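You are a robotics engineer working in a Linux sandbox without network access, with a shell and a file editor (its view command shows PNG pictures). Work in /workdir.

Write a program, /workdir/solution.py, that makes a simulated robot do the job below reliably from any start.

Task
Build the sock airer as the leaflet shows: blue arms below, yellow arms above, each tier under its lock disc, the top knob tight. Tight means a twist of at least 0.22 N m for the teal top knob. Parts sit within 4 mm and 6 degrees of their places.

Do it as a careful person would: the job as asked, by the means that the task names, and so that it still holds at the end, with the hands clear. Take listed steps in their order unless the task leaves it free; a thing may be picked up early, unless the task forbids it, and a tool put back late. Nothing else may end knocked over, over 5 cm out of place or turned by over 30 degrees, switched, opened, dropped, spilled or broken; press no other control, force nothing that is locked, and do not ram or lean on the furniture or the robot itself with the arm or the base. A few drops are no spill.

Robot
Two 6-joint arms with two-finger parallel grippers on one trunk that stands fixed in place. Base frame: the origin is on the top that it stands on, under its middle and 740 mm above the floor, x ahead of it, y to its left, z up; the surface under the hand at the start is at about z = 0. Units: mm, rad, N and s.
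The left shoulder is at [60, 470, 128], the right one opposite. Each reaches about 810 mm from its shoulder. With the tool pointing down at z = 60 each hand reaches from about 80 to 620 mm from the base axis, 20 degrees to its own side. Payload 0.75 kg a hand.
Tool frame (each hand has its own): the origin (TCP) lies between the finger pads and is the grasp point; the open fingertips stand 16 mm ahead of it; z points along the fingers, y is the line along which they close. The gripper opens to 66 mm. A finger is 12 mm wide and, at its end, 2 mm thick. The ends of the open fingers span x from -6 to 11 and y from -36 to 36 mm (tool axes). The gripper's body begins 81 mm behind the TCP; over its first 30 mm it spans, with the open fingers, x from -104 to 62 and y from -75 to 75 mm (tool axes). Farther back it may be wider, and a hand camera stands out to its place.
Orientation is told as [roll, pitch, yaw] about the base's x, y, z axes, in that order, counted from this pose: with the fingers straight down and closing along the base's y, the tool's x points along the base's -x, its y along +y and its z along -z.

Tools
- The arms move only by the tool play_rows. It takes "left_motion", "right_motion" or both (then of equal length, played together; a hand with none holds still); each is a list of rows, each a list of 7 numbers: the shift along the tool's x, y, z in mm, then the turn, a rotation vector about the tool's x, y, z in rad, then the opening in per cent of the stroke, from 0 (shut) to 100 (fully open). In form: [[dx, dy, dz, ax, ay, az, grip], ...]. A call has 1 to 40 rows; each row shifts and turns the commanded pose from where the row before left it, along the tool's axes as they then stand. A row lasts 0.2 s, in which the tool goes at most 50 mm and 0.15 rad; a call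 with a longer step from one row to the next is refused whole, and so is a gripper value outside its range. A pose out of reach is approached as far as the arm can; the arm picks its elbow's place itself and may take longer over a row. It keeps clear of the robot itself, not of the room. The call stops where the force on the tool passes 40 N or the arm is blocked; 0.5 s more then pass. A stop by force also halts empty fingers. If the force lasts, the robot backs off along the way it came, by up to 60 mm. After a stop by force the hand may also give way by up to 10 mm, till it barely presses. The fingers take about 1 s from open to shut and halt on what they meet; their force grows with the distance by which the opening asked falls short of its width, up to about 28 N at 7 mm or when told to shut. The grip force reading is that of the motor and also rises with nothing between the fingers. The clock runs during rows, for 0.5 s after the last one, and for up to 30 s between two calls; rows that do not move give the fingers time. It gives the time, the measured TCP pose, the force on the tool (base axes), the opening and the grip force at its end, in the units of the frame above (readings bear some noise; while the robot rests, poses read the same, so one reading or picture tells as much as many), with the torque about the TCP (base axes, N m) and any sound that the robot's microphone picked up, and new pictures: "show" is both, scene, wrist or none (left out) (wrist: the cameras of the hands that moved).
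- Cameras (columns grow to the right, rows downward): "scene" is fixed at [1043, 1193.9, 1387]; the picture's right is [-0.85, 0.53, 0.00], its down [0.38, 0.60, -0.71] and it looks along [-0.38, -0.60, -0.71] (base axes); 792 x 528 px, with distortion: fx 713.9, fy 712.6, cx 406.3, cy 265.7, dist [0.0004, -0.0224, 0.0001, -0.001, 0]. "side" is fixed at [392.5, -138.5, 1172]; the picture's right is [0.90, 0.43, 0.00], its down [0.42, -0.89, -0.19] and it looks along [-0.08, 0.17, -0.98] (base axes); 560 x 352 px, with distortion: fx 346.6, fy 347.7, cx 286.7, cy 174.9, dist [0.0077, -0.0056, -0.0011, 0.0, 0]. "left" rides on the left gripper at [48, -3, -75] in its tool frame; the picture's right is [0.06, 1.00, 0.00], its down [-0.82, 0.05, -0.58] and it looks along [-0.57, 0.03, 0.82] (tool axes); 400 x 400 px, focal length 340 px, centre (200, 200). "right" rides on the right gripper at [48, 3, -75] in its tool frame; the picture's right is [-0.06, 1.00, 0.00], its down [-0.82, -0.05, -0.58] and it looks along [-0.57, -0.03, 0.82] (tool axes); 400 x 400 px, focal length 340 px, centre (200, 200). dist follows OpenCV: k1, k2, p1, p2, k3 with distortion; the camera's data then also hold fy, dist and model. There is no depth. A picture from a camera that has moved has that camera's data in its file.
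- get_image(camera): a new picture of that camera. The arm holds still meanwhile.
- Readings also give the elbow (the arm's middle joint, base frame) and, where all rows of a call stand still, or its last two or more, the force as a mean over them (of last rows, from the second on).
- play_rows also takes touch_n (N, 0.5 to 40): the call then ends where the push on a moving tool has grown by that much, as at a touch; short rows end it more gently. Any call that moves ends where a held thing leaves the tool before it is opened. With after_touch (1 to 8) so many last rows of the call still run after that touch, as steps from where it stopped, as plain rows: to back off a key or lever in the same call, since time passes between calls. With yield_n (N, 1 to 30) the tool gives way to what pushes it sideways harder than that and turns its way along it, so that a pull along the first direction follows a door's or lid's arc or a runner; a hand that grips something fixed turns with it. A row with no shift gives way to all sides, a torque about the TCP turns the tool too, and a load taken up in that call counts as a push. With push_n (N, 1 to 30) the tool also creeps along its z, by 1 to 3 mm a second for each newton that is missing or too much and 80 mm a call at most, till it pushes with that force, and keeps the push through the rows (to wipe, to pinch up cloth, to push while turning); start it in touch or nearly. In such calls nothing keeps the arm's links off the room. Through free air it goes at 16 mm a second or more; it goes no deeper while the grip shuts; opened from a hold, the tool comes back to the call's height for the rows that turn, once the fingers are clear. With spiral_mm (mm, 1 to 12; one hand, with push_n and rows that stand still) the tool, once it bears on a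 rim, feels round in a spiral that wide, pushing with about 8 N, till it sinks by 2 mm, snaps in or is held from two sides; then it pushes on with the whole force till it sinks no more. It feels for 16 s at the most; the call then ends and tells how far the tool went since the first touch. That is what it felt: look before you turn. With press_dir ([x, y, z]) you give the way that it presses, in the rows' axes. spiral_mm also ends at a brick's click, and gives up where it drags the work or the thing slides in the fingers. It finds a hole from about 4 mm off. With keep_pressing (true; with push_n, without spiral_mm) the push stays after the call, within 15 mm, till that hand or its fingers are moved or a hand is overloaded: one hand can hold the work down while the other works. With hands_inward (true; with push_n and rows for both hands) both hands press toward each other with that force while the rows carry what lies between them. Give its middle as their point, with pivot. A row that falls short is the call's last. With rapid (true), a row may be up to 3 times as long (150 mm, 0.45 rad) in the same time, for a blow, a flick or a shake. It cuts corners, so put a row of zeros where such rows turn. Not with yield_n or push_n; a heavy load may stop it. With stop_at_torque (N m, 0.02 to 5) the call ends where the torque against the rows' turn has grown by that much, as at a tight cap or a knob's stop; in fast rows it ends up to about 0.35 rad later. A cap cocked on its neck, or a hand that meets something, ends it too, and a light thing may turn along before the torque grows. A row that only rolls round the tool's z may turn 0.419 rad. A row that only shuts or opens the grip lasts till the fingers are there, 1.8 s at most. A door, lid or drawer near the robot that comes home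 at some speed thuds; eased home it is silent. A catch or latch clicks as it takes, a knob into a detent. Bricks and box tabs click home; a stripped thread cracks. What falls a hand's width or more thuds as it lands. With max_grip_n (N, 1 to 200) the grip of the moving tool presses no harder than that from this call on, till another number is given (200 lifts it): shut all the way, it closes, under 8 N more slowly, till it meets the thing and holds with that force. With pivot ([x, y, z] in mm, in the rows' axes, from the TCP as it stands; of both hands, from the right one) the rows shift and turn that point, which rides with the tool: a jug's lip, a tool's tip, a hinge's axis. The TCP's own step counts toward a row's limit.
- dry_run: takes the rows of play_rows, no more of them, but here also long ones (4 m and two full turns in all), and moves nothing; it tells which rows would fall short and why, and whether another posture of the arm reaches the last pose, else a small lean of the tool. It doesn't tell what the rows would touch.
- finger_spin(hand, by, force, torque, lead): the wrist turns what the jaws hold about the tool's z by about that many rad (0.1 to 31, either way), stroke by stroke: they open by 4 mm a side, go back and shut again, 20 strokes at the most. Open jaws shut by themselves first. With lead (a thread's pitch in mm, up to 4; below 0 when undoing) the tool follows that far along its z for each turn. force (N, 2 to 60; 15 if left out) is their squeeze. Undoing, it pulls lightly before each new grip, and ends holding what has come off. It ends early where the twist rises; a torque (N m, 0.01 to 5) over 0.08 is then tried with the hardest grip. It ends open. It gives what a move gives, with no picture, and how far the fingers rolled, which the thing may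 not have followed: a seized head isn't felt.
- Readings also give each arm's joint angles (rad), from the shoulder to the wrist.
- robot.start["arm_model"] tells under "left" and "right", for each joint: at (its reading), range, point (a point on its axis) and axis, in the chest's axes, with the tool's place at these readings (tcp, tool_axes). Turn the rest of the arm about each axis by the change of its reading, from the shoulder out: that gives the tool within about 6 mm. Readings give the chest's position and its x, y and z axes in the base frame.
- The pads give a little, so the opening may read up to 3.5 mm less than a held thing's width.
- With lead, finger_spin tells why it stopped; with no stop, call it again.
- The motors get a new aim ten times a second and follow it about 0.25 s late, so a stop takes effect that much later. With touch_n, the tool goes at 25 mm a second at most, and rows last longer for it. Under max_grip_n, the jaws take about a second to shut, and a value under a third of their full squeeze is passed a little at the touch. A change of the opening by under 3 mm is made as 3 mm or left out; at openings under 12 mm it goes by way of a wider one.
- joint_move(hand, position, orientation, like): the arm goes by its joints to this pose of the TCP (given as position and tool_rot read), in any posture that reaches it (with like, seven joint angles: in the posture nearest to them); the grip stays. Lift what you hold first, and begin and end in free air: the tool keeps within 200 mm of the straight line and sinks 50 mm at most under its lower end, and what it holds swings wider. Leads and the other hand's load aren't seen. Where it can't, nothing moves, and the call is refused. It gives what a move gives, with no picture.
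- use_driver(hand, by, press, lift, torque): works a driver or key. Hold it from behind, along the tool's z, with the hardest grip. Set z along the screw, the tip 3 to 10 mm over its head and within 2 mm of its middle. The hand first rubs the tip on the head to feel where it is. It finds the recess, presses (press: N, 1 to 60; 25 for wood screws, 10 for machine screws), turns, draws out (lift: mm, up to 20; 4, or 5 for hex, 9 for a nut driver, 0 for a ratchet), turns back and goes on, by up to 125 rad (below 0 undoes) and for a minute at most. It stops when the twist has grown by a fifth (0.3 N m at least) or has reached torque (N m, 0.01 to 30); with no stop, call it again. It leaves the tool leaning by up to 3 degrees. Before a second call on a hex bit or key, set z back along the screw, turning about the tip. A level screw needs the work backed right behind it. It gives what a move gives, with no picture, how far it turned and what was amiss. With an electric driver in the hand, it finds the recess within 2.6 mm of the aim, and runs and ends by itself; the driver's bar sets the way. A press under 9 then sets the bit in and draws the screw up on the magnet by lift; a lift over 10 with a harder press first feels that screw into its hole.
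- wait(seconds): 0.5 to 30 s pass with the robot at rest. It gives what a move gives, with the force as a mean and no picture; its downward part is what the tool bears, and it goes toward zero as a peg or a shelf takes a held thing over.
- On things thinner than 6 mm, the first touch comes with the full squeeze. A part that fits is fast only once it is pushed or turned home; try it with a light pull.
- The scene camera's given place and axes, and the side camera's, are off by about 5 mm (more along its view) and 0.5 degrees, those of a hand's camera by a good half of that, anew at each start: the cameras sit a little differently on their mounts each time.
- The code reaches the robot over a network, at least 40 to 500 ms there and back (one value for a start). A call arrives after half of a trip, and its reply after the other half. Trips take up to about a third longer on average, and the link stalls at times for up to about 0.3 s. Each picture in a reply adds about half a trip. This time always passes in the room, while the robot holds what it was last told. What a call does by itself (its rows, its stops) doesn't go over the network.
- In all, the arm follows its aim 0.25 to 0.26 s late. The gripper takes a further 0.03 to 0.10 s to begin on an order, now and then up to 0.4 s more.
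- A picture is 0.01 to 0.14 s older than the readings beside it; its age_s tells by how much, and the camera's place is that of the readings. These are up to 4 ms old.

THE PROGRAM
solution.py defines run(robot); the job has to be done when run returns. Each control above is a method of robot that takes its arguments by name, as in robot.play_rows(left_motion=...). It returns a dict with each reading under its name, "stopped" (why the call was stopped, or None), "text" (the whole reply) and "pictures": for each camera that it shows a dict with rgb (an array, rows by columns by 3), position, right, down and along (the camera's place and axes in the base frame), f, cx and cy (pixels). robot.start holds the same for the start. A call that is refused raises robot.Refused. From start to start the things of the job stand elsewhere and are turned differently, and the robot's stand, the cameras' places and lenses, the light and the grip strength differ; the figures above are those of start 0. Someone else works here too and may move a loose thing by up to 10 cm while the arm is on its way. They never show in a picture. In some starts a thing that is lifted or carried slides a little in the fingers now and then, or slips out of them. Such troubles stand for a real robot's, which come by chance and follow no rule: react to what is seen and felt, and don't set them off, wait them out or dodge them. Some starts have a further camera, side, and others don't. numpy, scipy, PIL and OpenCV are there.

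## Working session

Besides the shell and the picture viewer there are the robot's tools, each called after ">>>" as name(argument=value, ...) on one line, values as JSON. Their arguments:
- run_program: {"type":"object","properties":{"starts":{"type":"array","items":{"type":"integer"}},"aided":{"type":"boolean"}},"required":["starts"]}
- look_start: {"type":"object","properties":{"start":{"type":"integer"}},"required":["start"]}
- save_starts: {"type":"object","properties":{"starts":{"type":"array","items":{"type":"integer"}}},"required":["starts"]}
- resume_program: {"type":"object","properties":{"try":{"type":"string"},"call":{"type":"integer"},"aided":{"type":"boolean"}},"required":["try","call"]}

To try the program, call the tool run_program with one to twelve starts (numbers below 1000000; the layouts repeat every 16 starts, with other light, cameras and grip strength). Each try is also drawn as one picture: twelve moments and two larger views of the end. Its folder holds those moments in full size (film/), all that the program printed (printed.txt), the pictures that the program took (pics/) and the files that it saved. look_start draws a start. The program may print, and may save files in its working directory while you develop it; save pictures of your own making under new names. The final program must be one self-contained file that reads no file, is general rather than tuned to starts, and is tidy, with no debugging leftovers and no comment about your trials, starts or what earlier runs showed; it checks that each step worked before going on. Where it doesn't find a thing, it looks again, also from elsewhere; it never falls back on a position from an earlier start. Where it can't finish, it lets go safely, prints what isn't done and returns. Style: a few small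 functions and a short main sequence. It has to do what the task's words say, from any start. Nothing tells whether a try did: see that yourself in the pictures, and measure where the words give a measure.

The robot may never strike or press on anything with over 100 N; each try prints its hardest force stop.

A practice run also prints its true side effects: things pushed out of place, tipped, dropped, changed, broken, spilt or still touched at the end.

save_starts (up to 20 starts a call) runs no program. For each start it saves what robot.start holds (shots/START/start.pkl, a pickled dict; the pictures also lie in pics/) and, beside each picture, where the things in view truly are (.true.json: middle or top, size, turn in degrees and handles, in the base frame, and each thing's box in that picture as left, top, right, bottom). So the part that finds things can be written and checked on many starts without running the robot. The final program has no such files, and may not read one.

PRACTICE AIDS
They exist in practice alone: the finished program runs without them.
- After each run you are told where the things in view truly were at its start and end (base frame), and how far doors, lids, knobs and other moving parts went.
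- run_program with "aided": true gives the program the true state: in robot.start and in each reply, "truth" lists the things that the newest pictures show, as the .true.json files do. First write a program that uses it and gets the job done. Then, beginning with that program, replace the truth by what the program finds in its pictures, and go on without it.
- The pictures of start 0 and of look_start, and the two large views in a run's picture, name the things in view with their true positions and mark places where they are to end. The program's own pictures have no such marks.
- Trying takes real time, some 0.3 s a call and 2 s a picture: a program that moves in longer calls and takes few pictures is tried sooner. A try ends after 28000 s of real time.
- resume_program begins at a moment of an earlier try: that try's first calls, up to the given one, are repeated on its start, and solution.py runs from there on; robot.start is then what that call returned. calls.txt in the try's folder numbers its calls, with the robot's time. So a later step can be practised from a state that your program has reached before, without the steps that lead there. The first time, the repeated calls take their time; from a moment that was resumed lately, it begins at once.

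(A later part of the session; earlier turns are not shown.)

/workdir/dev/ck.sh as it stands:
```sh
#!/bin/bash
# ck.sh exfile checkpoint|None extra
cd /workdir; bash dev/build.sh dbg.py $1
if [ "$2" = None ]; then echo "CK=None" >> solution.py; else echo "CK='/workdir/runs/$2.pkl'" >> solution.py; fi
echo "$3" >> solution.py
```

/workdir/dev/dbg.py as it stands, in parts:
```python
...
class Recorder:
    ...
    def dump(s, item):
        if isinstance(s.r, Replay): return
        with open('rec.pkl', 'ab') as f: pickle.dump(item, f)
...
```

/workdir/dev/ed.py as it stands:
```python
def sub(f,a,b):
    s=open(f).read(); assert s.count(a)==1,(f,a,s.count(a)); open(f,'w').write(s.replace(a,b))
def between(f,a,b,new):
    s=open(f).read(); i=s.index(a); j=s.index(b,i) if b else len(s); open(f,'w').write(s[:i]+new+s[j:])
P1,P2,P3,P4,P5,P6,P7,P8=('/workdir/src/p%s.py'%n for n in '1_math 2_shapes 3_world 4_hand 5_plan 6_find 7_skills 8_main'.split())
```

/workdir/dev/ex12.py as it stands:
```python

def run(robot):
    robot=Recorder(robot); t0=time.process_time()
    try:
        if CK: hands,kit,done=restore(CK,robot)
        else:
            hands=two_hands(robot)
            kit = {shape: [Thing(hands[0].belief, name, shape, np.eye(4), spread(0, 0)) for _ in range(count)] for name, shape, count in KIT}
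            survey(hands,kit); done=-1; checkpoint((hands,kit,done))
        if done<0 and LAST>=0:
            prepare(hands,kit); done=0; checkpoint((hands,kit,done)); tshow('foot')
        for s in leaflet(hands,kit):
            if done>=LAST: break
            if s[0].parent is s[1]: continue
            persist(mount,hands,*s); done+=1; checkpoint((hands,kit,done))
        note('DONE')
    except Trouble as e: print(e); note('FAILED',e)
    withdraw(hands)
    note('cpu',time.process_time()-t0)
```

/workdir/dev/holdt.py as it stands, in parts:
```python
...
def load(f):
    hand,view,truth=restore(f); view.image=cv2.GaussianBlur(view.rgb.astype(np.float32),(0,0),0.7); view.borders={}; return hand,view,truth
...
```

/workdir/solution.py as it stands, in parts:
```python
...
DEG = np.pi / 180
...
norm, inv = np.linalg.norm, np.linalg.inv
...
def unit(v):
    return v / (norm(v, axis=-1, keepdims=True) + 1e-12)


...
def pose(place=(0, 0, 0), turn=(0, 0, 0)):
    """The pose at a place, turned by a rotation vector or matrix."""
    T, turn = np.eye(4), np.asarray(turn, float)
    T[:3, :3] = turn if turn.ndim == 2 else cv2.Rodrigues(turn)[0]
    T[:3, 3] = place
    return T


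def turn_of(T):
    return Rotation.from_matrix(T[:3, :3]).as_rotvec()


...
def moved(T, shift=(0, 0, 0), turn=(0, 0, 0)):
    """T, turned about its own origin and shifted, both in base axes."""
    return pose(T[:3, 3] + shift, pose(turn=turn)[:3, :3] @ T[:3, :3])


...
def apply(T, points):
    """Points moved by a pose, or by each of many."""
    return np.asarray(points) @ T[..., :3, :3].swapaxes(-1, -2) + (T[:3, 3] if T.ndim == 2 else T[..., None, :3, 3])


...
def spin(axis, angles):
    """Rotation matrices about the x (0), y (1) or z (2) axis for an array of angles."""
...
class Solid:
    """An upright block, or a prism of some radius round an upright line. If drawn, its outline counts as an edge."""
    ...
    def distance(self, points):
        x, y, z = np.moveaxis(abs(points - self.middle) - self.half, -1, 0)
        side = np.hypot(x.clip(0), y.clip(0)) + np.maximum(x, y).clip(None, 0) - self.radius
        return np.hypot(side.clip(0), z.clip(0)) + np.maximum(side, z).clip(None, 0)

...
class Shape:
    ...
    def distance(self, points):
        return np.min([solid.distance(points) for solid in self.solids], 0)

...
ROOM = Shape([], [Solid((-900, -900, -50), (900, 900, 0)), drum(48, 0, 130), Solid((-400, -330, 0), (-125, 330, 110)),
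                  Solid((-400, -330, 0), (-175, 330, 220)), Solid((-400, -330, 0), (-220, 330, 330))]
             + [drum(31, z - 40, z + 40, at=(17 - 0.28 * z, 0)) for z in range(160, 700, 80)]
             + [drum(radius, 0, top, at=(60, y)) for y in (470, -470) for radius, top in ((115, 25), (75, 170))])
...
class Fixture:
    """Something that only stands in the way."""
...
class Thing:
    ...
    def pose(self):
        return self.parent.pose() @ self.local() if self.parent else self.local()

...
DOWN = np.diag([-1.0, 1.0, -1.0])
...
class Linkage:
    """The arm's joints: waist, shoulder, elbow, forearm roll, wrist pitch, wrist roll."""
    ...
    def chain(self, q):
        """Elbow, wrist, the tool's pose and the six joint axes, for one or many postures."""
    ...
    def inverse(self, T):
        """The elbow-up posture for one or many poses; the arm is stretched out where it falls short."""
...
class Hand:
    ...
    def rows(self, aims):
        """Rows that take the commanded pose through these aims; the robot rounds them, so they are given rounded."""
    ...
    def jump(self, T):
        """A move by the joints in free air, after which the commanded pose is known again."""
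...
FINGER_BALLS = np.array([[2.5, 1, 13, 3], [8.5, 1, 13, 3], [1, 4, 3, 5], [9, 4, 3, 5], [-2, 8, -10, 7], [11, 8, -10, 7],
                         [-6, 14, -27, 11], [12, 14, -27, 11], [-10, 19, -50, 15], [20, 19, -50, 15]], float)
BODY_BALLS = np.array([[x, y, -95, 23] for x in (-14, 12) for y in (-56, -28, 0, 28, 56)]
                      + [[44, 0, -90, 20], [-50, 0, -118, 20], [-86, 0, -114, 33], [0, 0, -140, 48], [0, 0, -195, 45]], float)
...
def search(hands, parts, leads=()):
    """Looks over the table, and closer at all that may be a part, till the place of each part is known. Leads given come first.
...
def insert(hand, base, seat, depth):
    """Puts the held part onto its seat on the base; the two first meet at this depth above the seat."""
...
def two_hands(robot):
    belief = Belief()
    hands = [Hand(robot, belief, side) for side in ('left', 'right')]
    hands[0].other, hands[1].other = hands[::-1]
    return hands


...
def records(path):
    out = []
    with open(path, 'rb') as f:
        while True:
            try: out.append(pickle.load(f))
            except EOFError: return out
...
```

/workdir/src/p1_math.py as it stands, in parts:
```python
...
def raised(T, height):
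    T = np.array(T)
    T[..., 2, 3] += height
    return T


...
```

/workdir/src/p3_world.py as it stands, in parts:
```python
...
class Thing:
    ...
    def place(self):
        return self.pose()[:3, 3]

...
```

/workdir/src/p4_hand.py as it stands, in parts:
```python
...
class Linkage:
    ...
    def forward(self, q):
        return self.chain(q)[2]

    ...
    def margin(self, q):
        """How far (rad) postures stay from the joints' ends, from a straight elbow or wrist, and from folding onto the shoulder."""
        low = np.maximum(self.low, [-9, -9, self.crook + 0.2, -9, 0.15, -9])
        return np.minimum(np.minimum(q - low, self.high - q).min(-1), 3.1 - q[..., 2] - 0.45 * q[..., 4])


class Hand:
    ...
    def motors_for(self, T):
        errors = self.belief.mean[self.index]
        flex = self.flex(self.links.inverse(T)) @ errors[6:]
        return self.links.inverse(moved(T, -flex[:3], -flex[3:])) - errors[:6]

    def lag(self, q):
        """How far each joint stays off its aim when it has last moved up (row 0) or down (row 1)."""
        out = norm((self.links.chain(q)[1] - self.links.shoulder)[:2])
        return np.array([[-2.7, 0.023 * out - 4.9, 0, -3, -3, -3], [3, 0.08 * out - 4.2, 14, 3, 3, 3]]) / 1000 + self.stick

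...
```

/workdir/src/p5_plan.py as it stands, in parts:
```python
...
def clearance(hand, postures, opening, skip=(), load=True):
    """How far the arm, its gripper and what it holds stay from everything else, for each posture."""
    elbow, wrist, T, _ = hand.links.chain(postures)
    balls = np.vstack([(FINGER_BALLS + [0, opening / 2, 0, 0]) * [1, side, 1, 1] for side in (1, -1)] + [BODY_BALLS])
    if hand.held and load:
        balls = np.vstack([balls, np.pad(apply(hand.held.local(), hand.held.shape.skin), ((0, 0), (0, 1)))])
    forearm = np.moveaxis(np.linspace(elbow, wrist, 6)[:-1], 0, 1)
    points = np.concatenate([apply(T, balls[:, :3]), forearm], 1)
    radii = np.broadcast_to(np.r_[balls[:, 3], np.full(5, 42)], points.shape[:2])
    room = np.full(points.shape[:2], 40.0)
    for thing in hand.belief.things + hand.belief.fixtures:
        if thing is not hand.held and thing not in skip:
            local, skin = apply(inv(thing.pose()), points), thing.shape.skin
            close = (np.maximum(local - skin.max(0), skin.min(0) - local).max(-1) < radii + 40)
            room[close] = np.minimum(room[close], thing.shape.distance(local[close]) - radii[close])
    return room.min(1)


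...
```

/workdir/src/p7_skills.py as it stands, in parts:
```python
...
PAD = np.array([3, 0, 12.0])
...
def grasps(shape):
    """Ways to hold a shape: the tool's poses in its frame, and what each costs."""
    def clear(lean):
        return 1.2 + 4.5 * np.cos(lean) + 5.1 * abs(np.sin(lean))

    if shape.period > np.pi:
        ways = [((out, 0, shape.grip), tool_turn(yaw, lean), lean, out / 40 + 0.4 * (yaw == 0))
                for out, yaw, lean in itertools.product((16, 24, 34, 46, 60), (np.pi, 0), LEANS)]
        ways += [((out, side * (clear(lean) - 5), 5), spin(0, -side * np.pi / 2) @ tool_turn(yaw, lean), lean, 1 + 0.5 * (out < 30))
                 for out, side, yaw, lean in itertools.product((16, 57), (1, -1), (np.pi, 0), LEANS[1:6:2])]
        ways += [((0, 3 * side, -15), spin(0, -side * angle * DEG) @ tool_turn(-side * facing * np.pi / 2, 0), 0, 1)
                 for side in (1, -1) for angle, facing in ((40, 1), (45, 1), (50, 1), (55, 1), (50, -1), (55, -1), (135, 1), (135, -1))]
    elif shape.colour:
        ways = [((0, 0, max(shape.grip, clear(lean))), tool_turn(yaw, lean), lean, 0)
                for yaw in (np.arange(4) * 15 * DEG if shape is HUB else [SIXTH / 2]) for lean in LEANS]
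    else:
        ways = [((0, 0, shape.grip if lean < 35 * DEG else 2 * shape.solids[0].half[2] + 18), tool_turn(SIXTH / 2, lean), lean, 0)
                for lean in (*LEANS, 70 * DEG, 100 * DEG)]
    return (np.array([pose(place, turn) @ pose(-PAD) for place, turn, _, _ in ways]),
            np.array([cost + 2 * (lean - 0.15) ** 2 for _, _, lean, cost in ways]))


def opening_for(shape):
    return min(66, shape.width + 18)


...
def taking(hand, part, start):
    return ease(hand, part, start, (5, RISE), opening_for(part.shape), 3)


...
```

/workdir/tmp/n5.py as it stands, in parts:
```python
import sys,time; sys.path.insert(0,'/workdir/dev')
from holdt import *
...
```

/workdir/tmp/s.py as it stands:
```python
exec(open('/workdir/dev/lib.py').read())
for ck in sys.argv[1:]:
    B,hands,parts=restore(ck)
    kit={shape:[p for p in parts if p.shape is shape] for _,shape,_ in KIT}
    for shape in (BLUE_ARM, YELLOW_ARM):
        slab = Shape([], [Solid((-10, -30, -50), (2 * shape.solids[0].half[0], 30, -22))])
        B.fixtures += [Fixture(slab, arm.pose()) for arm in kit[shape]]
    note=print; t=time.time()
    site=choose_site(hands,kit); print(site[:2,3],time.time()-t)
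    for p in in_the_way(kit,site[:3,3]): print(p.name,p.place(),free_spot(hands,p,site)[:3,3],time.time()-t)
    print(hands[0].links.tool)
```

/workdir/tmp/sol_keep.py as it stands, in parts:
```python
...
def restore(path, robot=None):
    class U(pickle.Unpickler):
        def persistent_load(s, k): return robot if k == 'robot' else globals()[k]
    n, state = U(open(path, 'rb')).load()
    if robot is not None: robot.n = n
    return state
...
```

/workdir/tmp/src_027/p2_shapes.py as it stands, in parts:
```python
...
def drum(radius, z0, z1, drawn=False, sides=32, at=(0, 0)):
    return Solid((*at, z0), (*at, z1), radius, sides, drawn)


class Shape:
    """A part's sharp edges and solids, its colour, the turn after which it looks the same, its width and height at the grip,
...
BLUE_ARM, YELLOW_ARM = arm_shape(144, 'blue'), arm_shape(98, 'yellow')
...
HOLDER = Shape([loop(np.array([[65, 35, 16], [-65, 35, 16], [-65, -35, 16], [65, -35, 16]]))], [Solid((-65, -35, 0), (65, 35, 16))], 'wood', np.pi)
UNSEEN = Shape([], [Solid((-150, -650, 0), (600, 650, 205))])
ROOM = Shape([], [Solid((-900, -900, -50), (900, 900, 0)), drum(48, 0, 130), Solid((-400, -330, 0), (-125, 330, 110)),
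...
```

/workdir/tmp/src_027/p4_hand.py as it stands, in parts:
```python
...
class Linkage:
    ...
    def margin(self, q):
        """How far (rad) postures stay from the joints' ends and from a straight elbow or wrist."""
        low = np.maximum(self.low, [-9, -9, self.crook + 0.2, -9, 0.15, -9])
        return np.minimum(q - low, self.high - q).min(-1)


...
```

```bash
cd /workdir; cat > dev/ex18.py <<'E'

_run=run
def run(robot):
    if 'truth' not in robot.start: return _run(robot)
    hands=two_hands(robot); h=hands[0]; h.belief.fixtures=[Fixture(ROOM)]
    S0=h.links.shoulder*[1,1,0]; out=[]
    for head in (-35*DEG,):
        u=spin(2,head)@X; h.jump(pose(S0+u*280+220*Z,spin(2,head)@DOWN))
        for z,rad,tan,yaw in itertools.product((65,110,200,320),(-40,-20,0,20,40),(0,20,40),(0,90,150,-90)):
            if np.hypot(rad,tan)>50 or z>150 and (yaw==150 or tan==20): continue
            R=spin(2,head)@pose(turn=np.array([tan,rad,0])*DEG)[:3,:3]@spin(2,yaw*DEG)@DOWN
            A=pose(S0+u*(280-3*rad)+z*Z,R); B=pose(S0+u*(60-3*rad)+z*Z,R); rows=[]; last=h.aim
            for T in (A,B):
                st=inv(last)@T; rows.append([float(v) for v in (*st[:3,3],*turn_of(st),41)]); last=T
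            try: t=robot.dry_run(left_motion=rows)['text']
            except robot.Refused as e: t='REFUSED '+str(e)
            out.append((z,rad,tan,yaw,A,B,t))
    pickle.dump((out,robot.start['arm_model'],robot.start['chest position']),open('probe.pkl','wb'))
    for o in out[:3]: print(o[:4],o[-1][:400])
E
cat src/p*.py > solution.py; cat dev/dbg.py dev/ex18.py >> solution.py; python3 -m py_compile solution.py
```

```text
(no output)
```

>>> run_program(starts=[39], aided=true)

```text
start 39: the program ran to its end; ended at 48 s after 153 calls; force stops 0; side effects: none; picture: runs/029_start39/film.png
truly, at the start (base frame, mm): airer foot middle [220.0, 50.0, 31.0], turned 90.0 degrees; teal drip dish middle [49.0, -245.0, 15.0], turned 94.0 degrees; long airer pole middle [107.0, 235.0, 111.0], turned 100.0 degrees; white hub middle [436.0, -52.0, 12.0], turned -97.0 degrees; long blue arm middle [439.0, -248.0, 33.0], turned 88.0 degrees; long blue arm middle [395.0, -247.0, 33.0], turned 88.0 degrees; long blue arm middle [351.0, -245.0, 33.0], turned 88.0 degrees; long blue arm middle [307.0, -244.0, 33.0], turned 88.0 degrees; long blue arm middle [263.0, -242.0, 33.0], turned 88.0 degrees; long blue arm middle [219.0, -241.0, 33.0], turned 88.0 degrees; grey lock disc middle [388.0, 81.0, 5.0], turned -57.0 degrees; short airer pole middle [95.0, 304.0, 88.0], turned 100.0 degrees; white hub middle [354.0, -100.0, 12.0], turned 174.0 degrees; short yellow arm middle [410.0, 329.0, 33.0], turned 66.0 degrees; short yellow arm middle [370.0, 346.0, 33.0], turned 66.0 degrees; short yellow arm middle [329.0, 364.0, 33.0], turned 66.0 degrees
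truly, at the end (base frame, mm): airer foot middle [220.0, 50.0, 31.0], turned 90.0 degrees; teal drip dish middle [49.0, -245.0, 15.0], turned 94.0 degrees; long airer pole middle [107.0, 235.0, 111.0], turned 100.0 degrees; white hub middle [436.0, -52.0, 12.0], turned -97.0 degrees; long blue arm middle [439.0, -248.0, 33.0], turned 88.0 degrees; long blue arm middle [395.0, -247.0, 33.0], turned 88.0 degrees; long blue arm middle [351.0, -245.0, 33.0], turned 88.0 degrees; long blue arm middle [307.0, -244.0, 33.0], turned 88.0 degrees; long blue arm middle [263.0, -242.0, 33.0], turned 88.0 degrees; long blue arm middle [219.0, -241.0, 33.0], turned 88.0 degrees; grey lock disc middle [388.0, 81.0, 5.0], turned -57.0 degrees; short airer pole middle [95.0, 304.0, 88.0], turned 100.0 degrees; white hub middle [354.0, -100.0, 12.0], turned 174.0 degrees; short yellow arm middle [410.0, 329.0, 33.0], turned 66.0 degrees; short yellow arm middle [370.0, 346.0, 33.0], turned 66.0 degrees; short yellow arm middle [329.0, 364.0, 33.0], turned 66.0 degrees
(65, -40, 0, 0) left hand would fall short: row 2 (row 2: the arm would meet the robot's body; short by 26.0 mm and 0.0 rad; another posture of the arm reaches the last pose)
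(65, -40, 0, 90) left hand would fall short: row 2 (row 2: the arm would meet the robot's body; short by 48.0 mm and 0.0 rad; no clear posture reaches the last pose from here; it does with the tool turned by [0.297, 0.436, 0.0] rad about the base axes)
(65, -40, 0, 150) left hand would fall short: row 2 (row 2: the arm would meet the robot's body; short by 75.0 mm and 0.0 rad; no clear posture reaches the last pose from here; it does with the tool turned by [0.209, 0.471, -0.087] rad about the base axes)
```

```bash
cd /workdir; cat > tmp/p1.py <<'E'
import sys,re; sys.path.insert(0,'/workdir')
from solution import *
out,model,chest=pickle.load(open('runs/029_start39/probe.pkl','rb')); k=Linkage({'arm_model':model,'chest position':chest},'left')
R=[]
for z,rad,tan,yaw,A,B,t in out:
    m=re.search(r"row 2: ([^;]*); short by ([\d.]+)",t)
    if 'row 1' in t or not m: R.append((z,rad,tan,yaw,t[:0]+('r1' if 'row 1' in t else 'ok'))); continue
    T=moved(B,float(m[2])*unit((A-B)[:3,3])); q=k.inverse(T); e,w,T,_=k.chain(q)
    balls=np.vstack([(FINGER_BALLS+[0,13.5,0,0])*[1,s,1,1] for s in (1,-1)]+[BODY_BALLS]); P=apply(T,balls[:,:3])
    D=np.array([s.distance(P)-balls[:,3] for s in ROOM.solids[-4:-2]])
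    R.append((z,rad,tan,yaw,m[1][-4:],'r%.0f'%norm((T[:3,3]-k.shoulder)[:2]),'w%.0f,%.0f'%(norm((w-k.shoulder)[:2]),w[2]),'f%.2f'%(3.1-q[2]-.45*q[4]),'D%.0f/%d'%(D.min(),D.min(0).argmin())))
for key,g in itertools.groupby(R,lambda r:r[:3]): print(key,' | '.join(' '.join(map(str,r[4:])) for r in g))
E
python3 tmp/p1.py
```

```text
(65, -40, 0) body r206 w78,218 f0.02 D-7/33 | body r228 w100,218 f0.11 D7/34 | body r255 w127,218 f0.22 D24/32 | body r228 w100,218 f0.11 D7/34
(65, -40, 20) body r212 w107,207 f-0.14 D2/34 | body r228 w120,207 f-0.07 D13/34 | r1 | body r228 w120,207 f-0.07 D13/34
(65, -20, 0) body r135 w67,253 f-0.18 D-32/30 | body r186 w118,253 f0.01 D4/29 | body r175 w107,253 f-0.03 D-29/32 | body r186 w118,253 f0.01 D4/25
(65, -20, 20) body r138 w98,241 f-0.24 D-23/30 | body r186 w137,241 f-0.05 D4/24 | r1 | body r186 w137,241 f-0.05 D4/25
(65, -20, 40) body r134 w144,207 f-0.28 D-13/30 | body r184 w175,207 f-0.13 D10/24 | r1 | body r184 w175,207 f-0.13 D11/25
(65, 0, 0) body r124 w124,265 f-0.12 D-15/30 | body r168 w168,265 f0.03 D15/29 | body r146 w146,265 f-0.04 D-21/32 | body r168 w168,265 f0.03 D15/25
(65, 0, 20) body r124 w142,253 f-0.15 D-9/30 | body r168 w181,253 f0.01 D16/24 | der) r268 w277,253 f0.34 D87/32 | body r170 w183,253 f0.01 D18/25
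(65, 0, 40) body r128 w181,218 f-0.16 D7/30 | body r169 w212,218 f-0.04 D26/24 | r1 | body r170 w213,218 f-0.03 D27/25
(65, 20, 0) body r124 w192,253 f-0.04 D18/30 | body r158 w226,253 f0.07 D38/0 | body r138 w206,253 f0.00 D16/32 | body r158 w226,253 f0.07 D38/10
(65, 20, 20) body r130 w208,241 f-0.03 D23/10 | body r158 w235,241 f0.06 D36/1 | body r141 w218,241 f0.00 D18/32 | body r158 w235,241 f0.06 D40/10
(65, 20, 40) body r136 w235,207 f-0.04 D22/11 | body r160 w256,207 f0.03 D37/1 | r1 | body r160 w256,207 f0.03 D43/10
(65, 40, 0) body r127 w255,218 f0.02 D29/0 | body r155 w283,218 f0.11 D41/0 | body r136 w264,218 f0.05 D28/10 | body r155 w283,218 f0.11 D41/10
(65, 40, 20) body r134 w267,207 f0.04 D26/10 | body r155 w288,207 f0.10 D39/1 | body r141 w274,207 f0.06 D27/1 | body r155 w288,207 f0.10 D43/10
(110, -40, 0) ok | ok | body r200 w72,263 f0.00 D-26/32 | ok
(110, -40, 20) ok | ok | r1 | ok
(110, -20, 0) ok | ok | body r133 w65,298 f-0.14 D-11/32 | ok
(110, -20, 20) ok | body r145 w103,286 f-0.18 D-22/29 | r1 | body r133 w94,286 f-0.23 D-23/20
(110, -20, 40) ok | body r144 w150,252 f-0.25 D-24/24 | r1 | body r137 w146,252 f-0.27 D-26/25
(110, 0, 0) body r73 w73,310 f-0.25 D-25/9 | body r103 w103,310 f-0.16 D-19/8 | body r87 w87,310 f-0.21 D-24/8 | body r102 w102,310 f-0.16 D-20/18
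(110, 0, 20) body r122 w140,298 f-0.13 D6/30 | body r108 w128,298 f-0.18 D-14/8 | der) r193 w205,298 f0.10 D43/32 | body r108 w128,298 f-0.18 D-14/19
(110, 0, 40) body r128 w181,263 f-0.17 D8/30 | body r113 w171,263 f-0.21 D-7/29 | r1 | body r113 w171,263 f-0.21 D-8/19
(110, 20, 0) body r77 w145,298 f-0.19 D-12/11 | body r103 w171,298 f-0.10 D0/8 | body r87 w155,298 f-0.15 D-6/8 | body r103 w171,298 f-0.10 D0/18
(110, 20, 20) body r124 w202,286 f-0.05 D33/11 | body r104 w184,286 f-0.12 D1/8 | body r95 w175,286 f-0.15 D4/6 | body r104 w184,286 f-0.12 D1/19
(110, 20, 40) body r136 w235,252 f-0.06 D44/11 | body r109 w213,252 f-0.14 D8/6 | r1 | body r107 w211,252 f-0.15 D6/17
(110, 40, 0) body r78 w206,263 f-0.15 D-13/1 | body r106 w234,263 f-0.06 D9/0 | body r107 w235,263 f-0.06 D18/0 | body r106 w234,263 f-0.06 D9/10
(110, 40, 20) body r122 w256,252 f-0.02 D28/11 | body r107 w241,252 f-0.07 D9/1 | body r91 w226,252 f-0.12 D-0/0 | body r106 w240,252 f-0.07 D9/10
(200, -40, 0) ok | ok | ok
(200, -20, 0) ok | ok | ok
(200, -20, 40) ok | ok | ok
(200, 0, 0) ok | ok | ok
(200, 0, 40) ok | ok | ok
(200, 20, 0) body r9 w77,388 f-0.24 D16/10 | ok | ok
(200, 20, 40) body r30 w156,342 f-0.30 D9/10 | body r39 w162,342 f-0.28 D8/11 | body r31 w157,342 f-0.29 D15/0
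(200, 40, 0) body r24 w152,353 f-0.26 D19/0 | body r2 w130,353 f-0.33 D8/10 | body r1 w129,353 f-0.33 D8/0
(320, -40, 0) ok | ok | ok
(320, -20, 0) ok | ok | ok
(320, -20, 40) ok | der) r126 w141,462 f0.06 D135/1 | der) r126 w141,462 f0.06 D141/10
(320, 0, 0) ok | ok | ok
(320, 0, 40) der) r136 w187,473 f0.18 D138/11 | der) r137 w188,473 f0.19 D140/1 | der) r137 w188,473 f0.19 D147/10
(320, 20, 0) der) r133 w201,508 f0.34 D145/0 | der) r143 w211,508 f0.37 D148/0 | der) r143 w211,508 f0.37 D148/10
(320, 20, 40) r1 | r1 | r1
(320, 40, 0) r1 | r1 | r1
```

```bash
cd /workdir; cat > tmp/p2.py <<'E'
import sys,re,glob; sys.path.insert(0,'/workdir')
from solution import *
from scipy.optimize import least_squares
out,model,chest=pickle.load(open('runs/029_start39/probe.pkl','rb')); k=Linkage({'arm_model':model,'chest position':chest},'left')
cases=[]
for z,rad,tan,yaw,A,B,t in out:
    m=re.search(r"row 2: ([^;]*); short by ([\d.]+)",t)
    if 'row 1' in t or not m or 'body' not in m[1]: continue
    cases.append(((z,rad,tan,yaw),moved(B,float(m[2])*unit((A-B)[:3,3])-k.shoulder*[1,1,0]),None))
for d in ('runs/028_start39','runs/028_start41'):
    L=records(d+'/rec.pkl')
    for i,(n,kw,r) in enumerate(L):
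        if isinstance(r,dict) and "robot's body" in r.get('text','') and i%3==0:
            side='left' if 'left_motion' in kw else 'right'; kk=Linkage(L[0][2],side)
            T=pose(r[side+'_position']-kk.shoulder*[1,1,0], Rotation.from_euler('xyz', r[side+'_tool_rot']).as_matrix() @ DOWN)
            cases.append(((d[-2:],i),T,L[i-1][2][side+'_grip_width']))
def res(p,w0):
    D=[]
    for key,T,w in cases:
        balls=np.vstack([(FINGER_BALLS+[0,(w or w0)/2,0,0])*[1,s,1,1] for s in (1,-1)]+[BODY_BALLS]); P=apply(T,balls[:,:3])
        D.append(min((Solid((0,0,0),(0,0,h),r,4).distance(P)-balls[:,3]).min() for r,h in (p[:2],p[2:])))
    return np.array(D)
for w0 in (27,66):
    f=least_squares(res,[98,85,62,170],args=(w0,),loss='soft_l1',f_scale=4); r=res(f.x,w0); print(w0,f.x,np.percentile(r,[0,10,50,90,100]))
print([(c[0],round(x)) for c,x in zip(cases,r) if abs(x)>7 or c[2]])
E
python3 tmp/p2.py 2>&1 | cut -c1-1800
```

```text
Traceback (most recent call last):
  File "/workdir/tmp/p2.py", line 16, in <module>
    cases.append(((d[-2:],i),T,L[i-1][2][side+'_grip_width']))
                               ~~~~~~~~~^^^^^^^^^^^^^^^^^^^^
KeyError: 'left_grip_width'
```

```bash
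cd /workdir; sed -i "s/L\[i-1\]\[2\]\[side+'_grip_width'\]/[x[2] for x in L[:i] if side+'_grip_width' in x[2]][-1][side+'_grip_width']/" tmp/p2.py; python3 tmp/p2.py 2>&1 | cut -c1-1800
```

```text
27 [123.29  87.54  46.69 181.54] [-22.57 -12.76   0.25   8.93  11.11]
66 [259.1   43.05  61.67 163.54] [-18.79 -14.26   0.03  22.09  42.66]
[((65, -40, 0, 90), -13), ((65, -40, 0, -90), -13), ((65, -40, 20, 90), -14), ((65, -40, 20, -90), -11), ((65, -20, 0, 0), -19), ((65, -20, 0, 150), -16), ((65, -20, 20, 0), -10), ((65, -20, 40, 0), -14), ((65, 0, 20, -90), 8), ((65, 0, 40, 0), -13), ((65, 0, 40, -90), 11), ((65, 20, 0, 0), 8), ((65, 20, 40, 0), -11), ((65, 40, 0, 0), 11), ((65, 40, 0, 90), -13), ((65, 40, 0, -90), -13), ((65, 40, 20, 90), -14), ((65, 40, 20, -90), -11), ((110, -40, 0, 150), -13), ((110, -20, 20, 90), -9), ((110, -20, 20, -90), -16), ((110, -20, 40, 90), -10), ((110, -20, 40, -90), -15), ((110, 0, 0, 90), -19), ((110, 0, 0, 150), -11), ((110, 0, 0, -90), -19), ((110, 0, 20, 0), 18), ((110, 0, 20, 90), -18), ((110, 0, 20, -90), -15), ((110, 0, 40, 0), 23), ((110, 0, 40, 90), -11), ((110, 0, 40, -90), -13), ((110, 20, 0, 0), 8), ((110, 20, 20, 0), 42), ((110, 20, 20, 150), 14), ((110, 20, 40, 0), 34), ((110, 40, 0, 0), 7), ((110, 40, 0, 150), 28), ((110, 40, 20, 0), 43), ((110, 40, 20, 90), 7), ((110, 40, 20, 150), 8), ((110, 40, 20, -90), 7), ((200, 20, 0, 0), 22), ((200, 20, 40, 90), 9), ((200, 20, 40, -90), 15), ((200, 40, 0, 0), 25), (('39', 561), 20), (('39', 564), 16), (('39', 567), 16), (('39', 591), 19), (('39', 594), 18), (('39', 618), 18), (('39', 624), 23), (('39', 627), 22), (('39', 630), 22), (('39', 633), 22), (('39', 663), 14), (('39', 666), 14), (('39', 693), 11), (('41', 363), 31)]
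```

```bash
cd /workdir; sed -i 's/for w0 in (27,66):/for w0 in (66,):/; s/\[98,85,62,170\]/[112,92,61,170]/; s/least_squares(res,\(\[[^]]*\]\),/least_squares(res,\1,bounds=([100,80,50,150],[125,100,75,190]),/' tmp/p2.py; python3 tmp/p2.py 2>&1 | cut -c1-900; cat > tmp/e.py <<'E'
import sys; sys.path.insert(0,'/workdir/dev')
from ed import *
sub(P4,'''        """How far (rad) postures stay from the joints' ends, from a straight elbow or wrist, and from folding onto the shoulder."""''',
'''        """How far (rad) postures stay from the joints' ends and from a straight elbow or wrist."""''')
sub(P4,"return np.minimum(np.minimum(q - low, self.high - q).min(-1), 3.1 - q[..., 2] - 0.45 * q[..., 4])","return np.minimum(q - low, self.high - q).min(-1)")
sub(P4,'''    def lag(self, q):''','''    def plinth(self):
        """The room round the arm's base that the robot keeps the hand out of; it goes by the motors' readings."""
        foot = self.links.shoulder * [1, 1, 0]
        T = pose(foot + [120, -90 * np.sign(foot[1]), 65], DOWN)
        return Fixture(PLINTH, pose(foot + T[:3, 3] - self.links.forward(self.motors_for(T))[:3, 3]))

    def lag(self, q):''')
sub(P2,"UNSEEN = ","PLINTH = Shape([], [drum(110, 0, 90)])\nUNSEEN = ")
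sub(P5,"for thing in hand.belief.things + hand.belief.fixtures:","for thing in hand.belief.things + hand.belief.fixtures + [hand.plinth()]:")
sub(P7,"(16, 24, 34, 46, 60), (np.pi, 0)","(16, 24, 34, 46, 60, 82), (np.pi, 0)")
sub(P7,"return min(66, shape.width + 18)","return min(66, shape.width + 15)")
E
python3 tmp/e.py; bash dev/ck.sh ex12.py None "LAST=20"; cat > tmp/n6.py <<'E'
import sys,time; sys.path.insert(0,'/workdir/dev')
from holdt import *
for f,shape,hi in (('028_start39',YELLOW_ARM,0),('024_start7',YELLOW_ARM,0),('026_start23',YELLOW_ARM,0),('028_start41',BLUE_ARM,1),('026_start25',BLUE_ARM,1)):
    try: hands,kit,done=restore(sorted(glob.glob('runs/%s/ck*.pkl'%f))[4])
    except Exception as e: print(f,e); continue
    G,C=grasps(shape); h=hands[hi]; h.belief.things=[t for t in h.belief.things if t.shape.colour]
    a=min([a for a in kit[shape] if not a.parent],key=lambda a:norm(a.place()-h.links.shoulder)); T=a.pose(); print(f,T[:3,3],T[:3,0],h.plinth().pose()[:3,3])
    c=taking(h,a,T)[0]
    for k in np.argsort(c+C)[:4]:
        g=G[k]; q=h.links.inverse(np.array([raised(T@g,5)])); print('   ',(g@pose(PAD))[0,3].round(),g[:3,2],g[0,0]>0,clearance(h,q,24,skip=[a],load=False),'%.1f'%(c+C)[k])
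    print('   feasible',np.isfinite(c).sum())
E
python3 tmp/n6.py
```

```text
66 [115.31  84.13  50.78 166.85] [-14.79  -6.27   0.14   7.6   21.8 ]
[((65, -20, 0, 0), -8), ((65, -20, 40, 90), -7), ((110, -20, 0, 150), -8), ((110, -20, 20, -90), -11), ((110, 0, 0, 0), 8), ((110, 0, 0, 90), -14), ((110, 0, 0, -90), -15), ((110, 0, 20, 90), -9), ((110, 0, 20, -90), -10), ((110, 20, 0, 0), 12), ((110, 20, 20, 90), 8), ((110, 20, 20, -90), 8), ((110, 20, 40, 90), 14), ((110, 20, 40, -90), 12), ((110, 40, 0, 0), 15), ((200, 20, 0, 0), 19), ((200, 20, 40, 90), 14), ((200, 20, 40, -90), 15), ((200, 40, 0, 0), 22), (('39', 561), 1), (('39', 564), -1), (('39', 567), -1), (('39', 591), 0), (('39', 594), -1), (('39', 618), 4), (('39', 624), 1), (('39', 627), 0), (('39', 630), 0), (('39', 633), 0), (('39', 663), -2), (('39', 666), -2), (('39', 693), 1), (('41', 363), 1)]
028_start39 [187.77 379.94  50.02] [0.4  0.92 0.  ] [ 64.62 478.39   0.68]
    16.0 [ 0.34 -0.   -0.94] True [8.52] 1.1
    16.0 [ 0.5  -0.   -0.87] True [11.62] 1.2
    16.0 [-0.5   0.   -0.87] False [3.58] 1.2
    16.0 [ 0.34 -0.   -0.94] False [5.65] 1.2
   feasible 51
024_start7 [192.23 384.28  49.87] [ 0.4   0.92 -0.  ] [ 68.57 483.15  -1.56]
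    16.0 [-0.5   0.   -0.87] False [5.77] 1.0
    16.0 [-0.34  0.   -0.94] False [3.08] 1.0
    24.0 [-0.34  0.   -0.94] False [4.82] 1.1
    16.0 [ 0.34 -0.   -0.94] True [8.47] 1.1
   feasible 67
026_start23 list index out of range
028_start41 [ 174.21 -399.57   49.9 ] [-0.05  1.   -0.  ] [  58.75 -474.41    0.91]
    16.0 [-0.34  0.   -0.94] False [9.92] 0.6
    16.0 [-0.17  0.   -0.98] False [5.8] 0.7
    24.0 [-0.17  0.   -0.98] False [10.67] 0.7
    24.0 [-0.34  0.   -0.94] False [15.21] 0.7
   feasible 64
026_start25 [ 174.   -400.51   49.97] [-0.06  1.   -0.  ] [  58.78 -474.47   -1.49]
    16.0 [-0.34  0.   -0.94] False [10.26] 0.6
    16.0 [-0.17  0.   -0.98] False [6.51] 0.7
    24.0 [-0.17  0.   -0.98] False [10.99] 0.7
    24.0 [-0.34  0.   -0.94] False [15.28] 0.7
   feasible 64
```

```bash
cd /workdir && ls src dev && wc -l src/*.py && grep -n "PLINTH\|def plinth" -A0 src/*.py && cat tmp/n6.py
```

```text
dev:
an30.py
an31.py
an32.py
an4.py
an4b.py
body.py
build.sh
cal1.py
cal2.py
cal3.py
cal4.py
ck.sh
crop.py
dbg.py
drops.py
ed.py
ex1.py
ex10.py
ex11.py
ex12.py
ex13.py
ex14.py
ex15.py
ex16.py
ex17.py
ex18.py
ex2.py
ex3.py
ex4.py
ex5.py
ex6.py
ex7.py
ex8.py
ex9.py
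exbase.py
exlib.py
holdt.py
holdu.py
holdv.py
holdw.py
kin.py
lib.py
mont.py
nn.sh
ns.sh
plot.py
replay.py
resurvey.py
snap.py
snapc.py
summ.py
tilt.py
tilt2.py
tr.py
tt.py
vis0.py

src:
p1_math.py
p2_shapes.py
p3_world.py
p4_hand.py
p5_plan.py
p6_find.py
p6b_locate.py
p7_skills.py
p8_main.py
  110 src/p1_math.py
  131 src/p2_shapes.py
  292 src/p3_world.py
  206 src/p4_hand.py
  127 src/p5_plan.py
  217 src/p6_find.py
  104 src/p6b_locate.py
  402 src/p7_skills.py
  184 src/p8_main.py
 1773 total
src/p2_shapes.py:126:PLINTH = Shape([], [drum(110, 0, 90)])
--
src/p4_hand.py:108:    def plinth(self):
--
src/p4_hand.py:112:        return Fixture(PLINTH, pose(foot + T[:3, 3] - self.links.forward(self.motors_for(T))[:3, 3]))
import sys,time; sys.path.insert(0,'/workdir/dev')
from holdt import *
for f,shape,hi in (('028_start39',YELLOW_ARM,0),('024_start7',YELLOW_ARM,0),('026_start23',YELLOW_ARM,0),('028_start41',BLUE_ARM,1),('026_start25',BLUE_ARM,1)):
    try: hands,kit,done=restore(sorted(glob.glob('runs/%s/ck*.pkl'%f))[4])
    except Exception as e: print(f,e); continue
    G,C=grasps(shape); h=hands[hi]; h.belief.things=[t for t in h.belief.things if t.shape.colour]
    a=min([a for a in kit[shape] if not a.parent],key=lambda a:norm(a.place()-h.links.shoulder)); T=a.pose(); print(f,T[:3,3],T[:3,0],h.plinth().pose()[:3,3])
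    c=taking(h,a,T)[0]
    for k in np.argsort(c+C)[:4]:
        g=G[k]; q=h.links.inverse(np.array([raised(T@g,5)])); print('   ',(g@pose(PAD))[0,3].round(),g[:3,2],g[0,0]>0,clearance(h,q,24,skip=[a],load=False),'%.1f'%(c+C)[k])
    print('   feasible',np.isfinite(c).sum())
```

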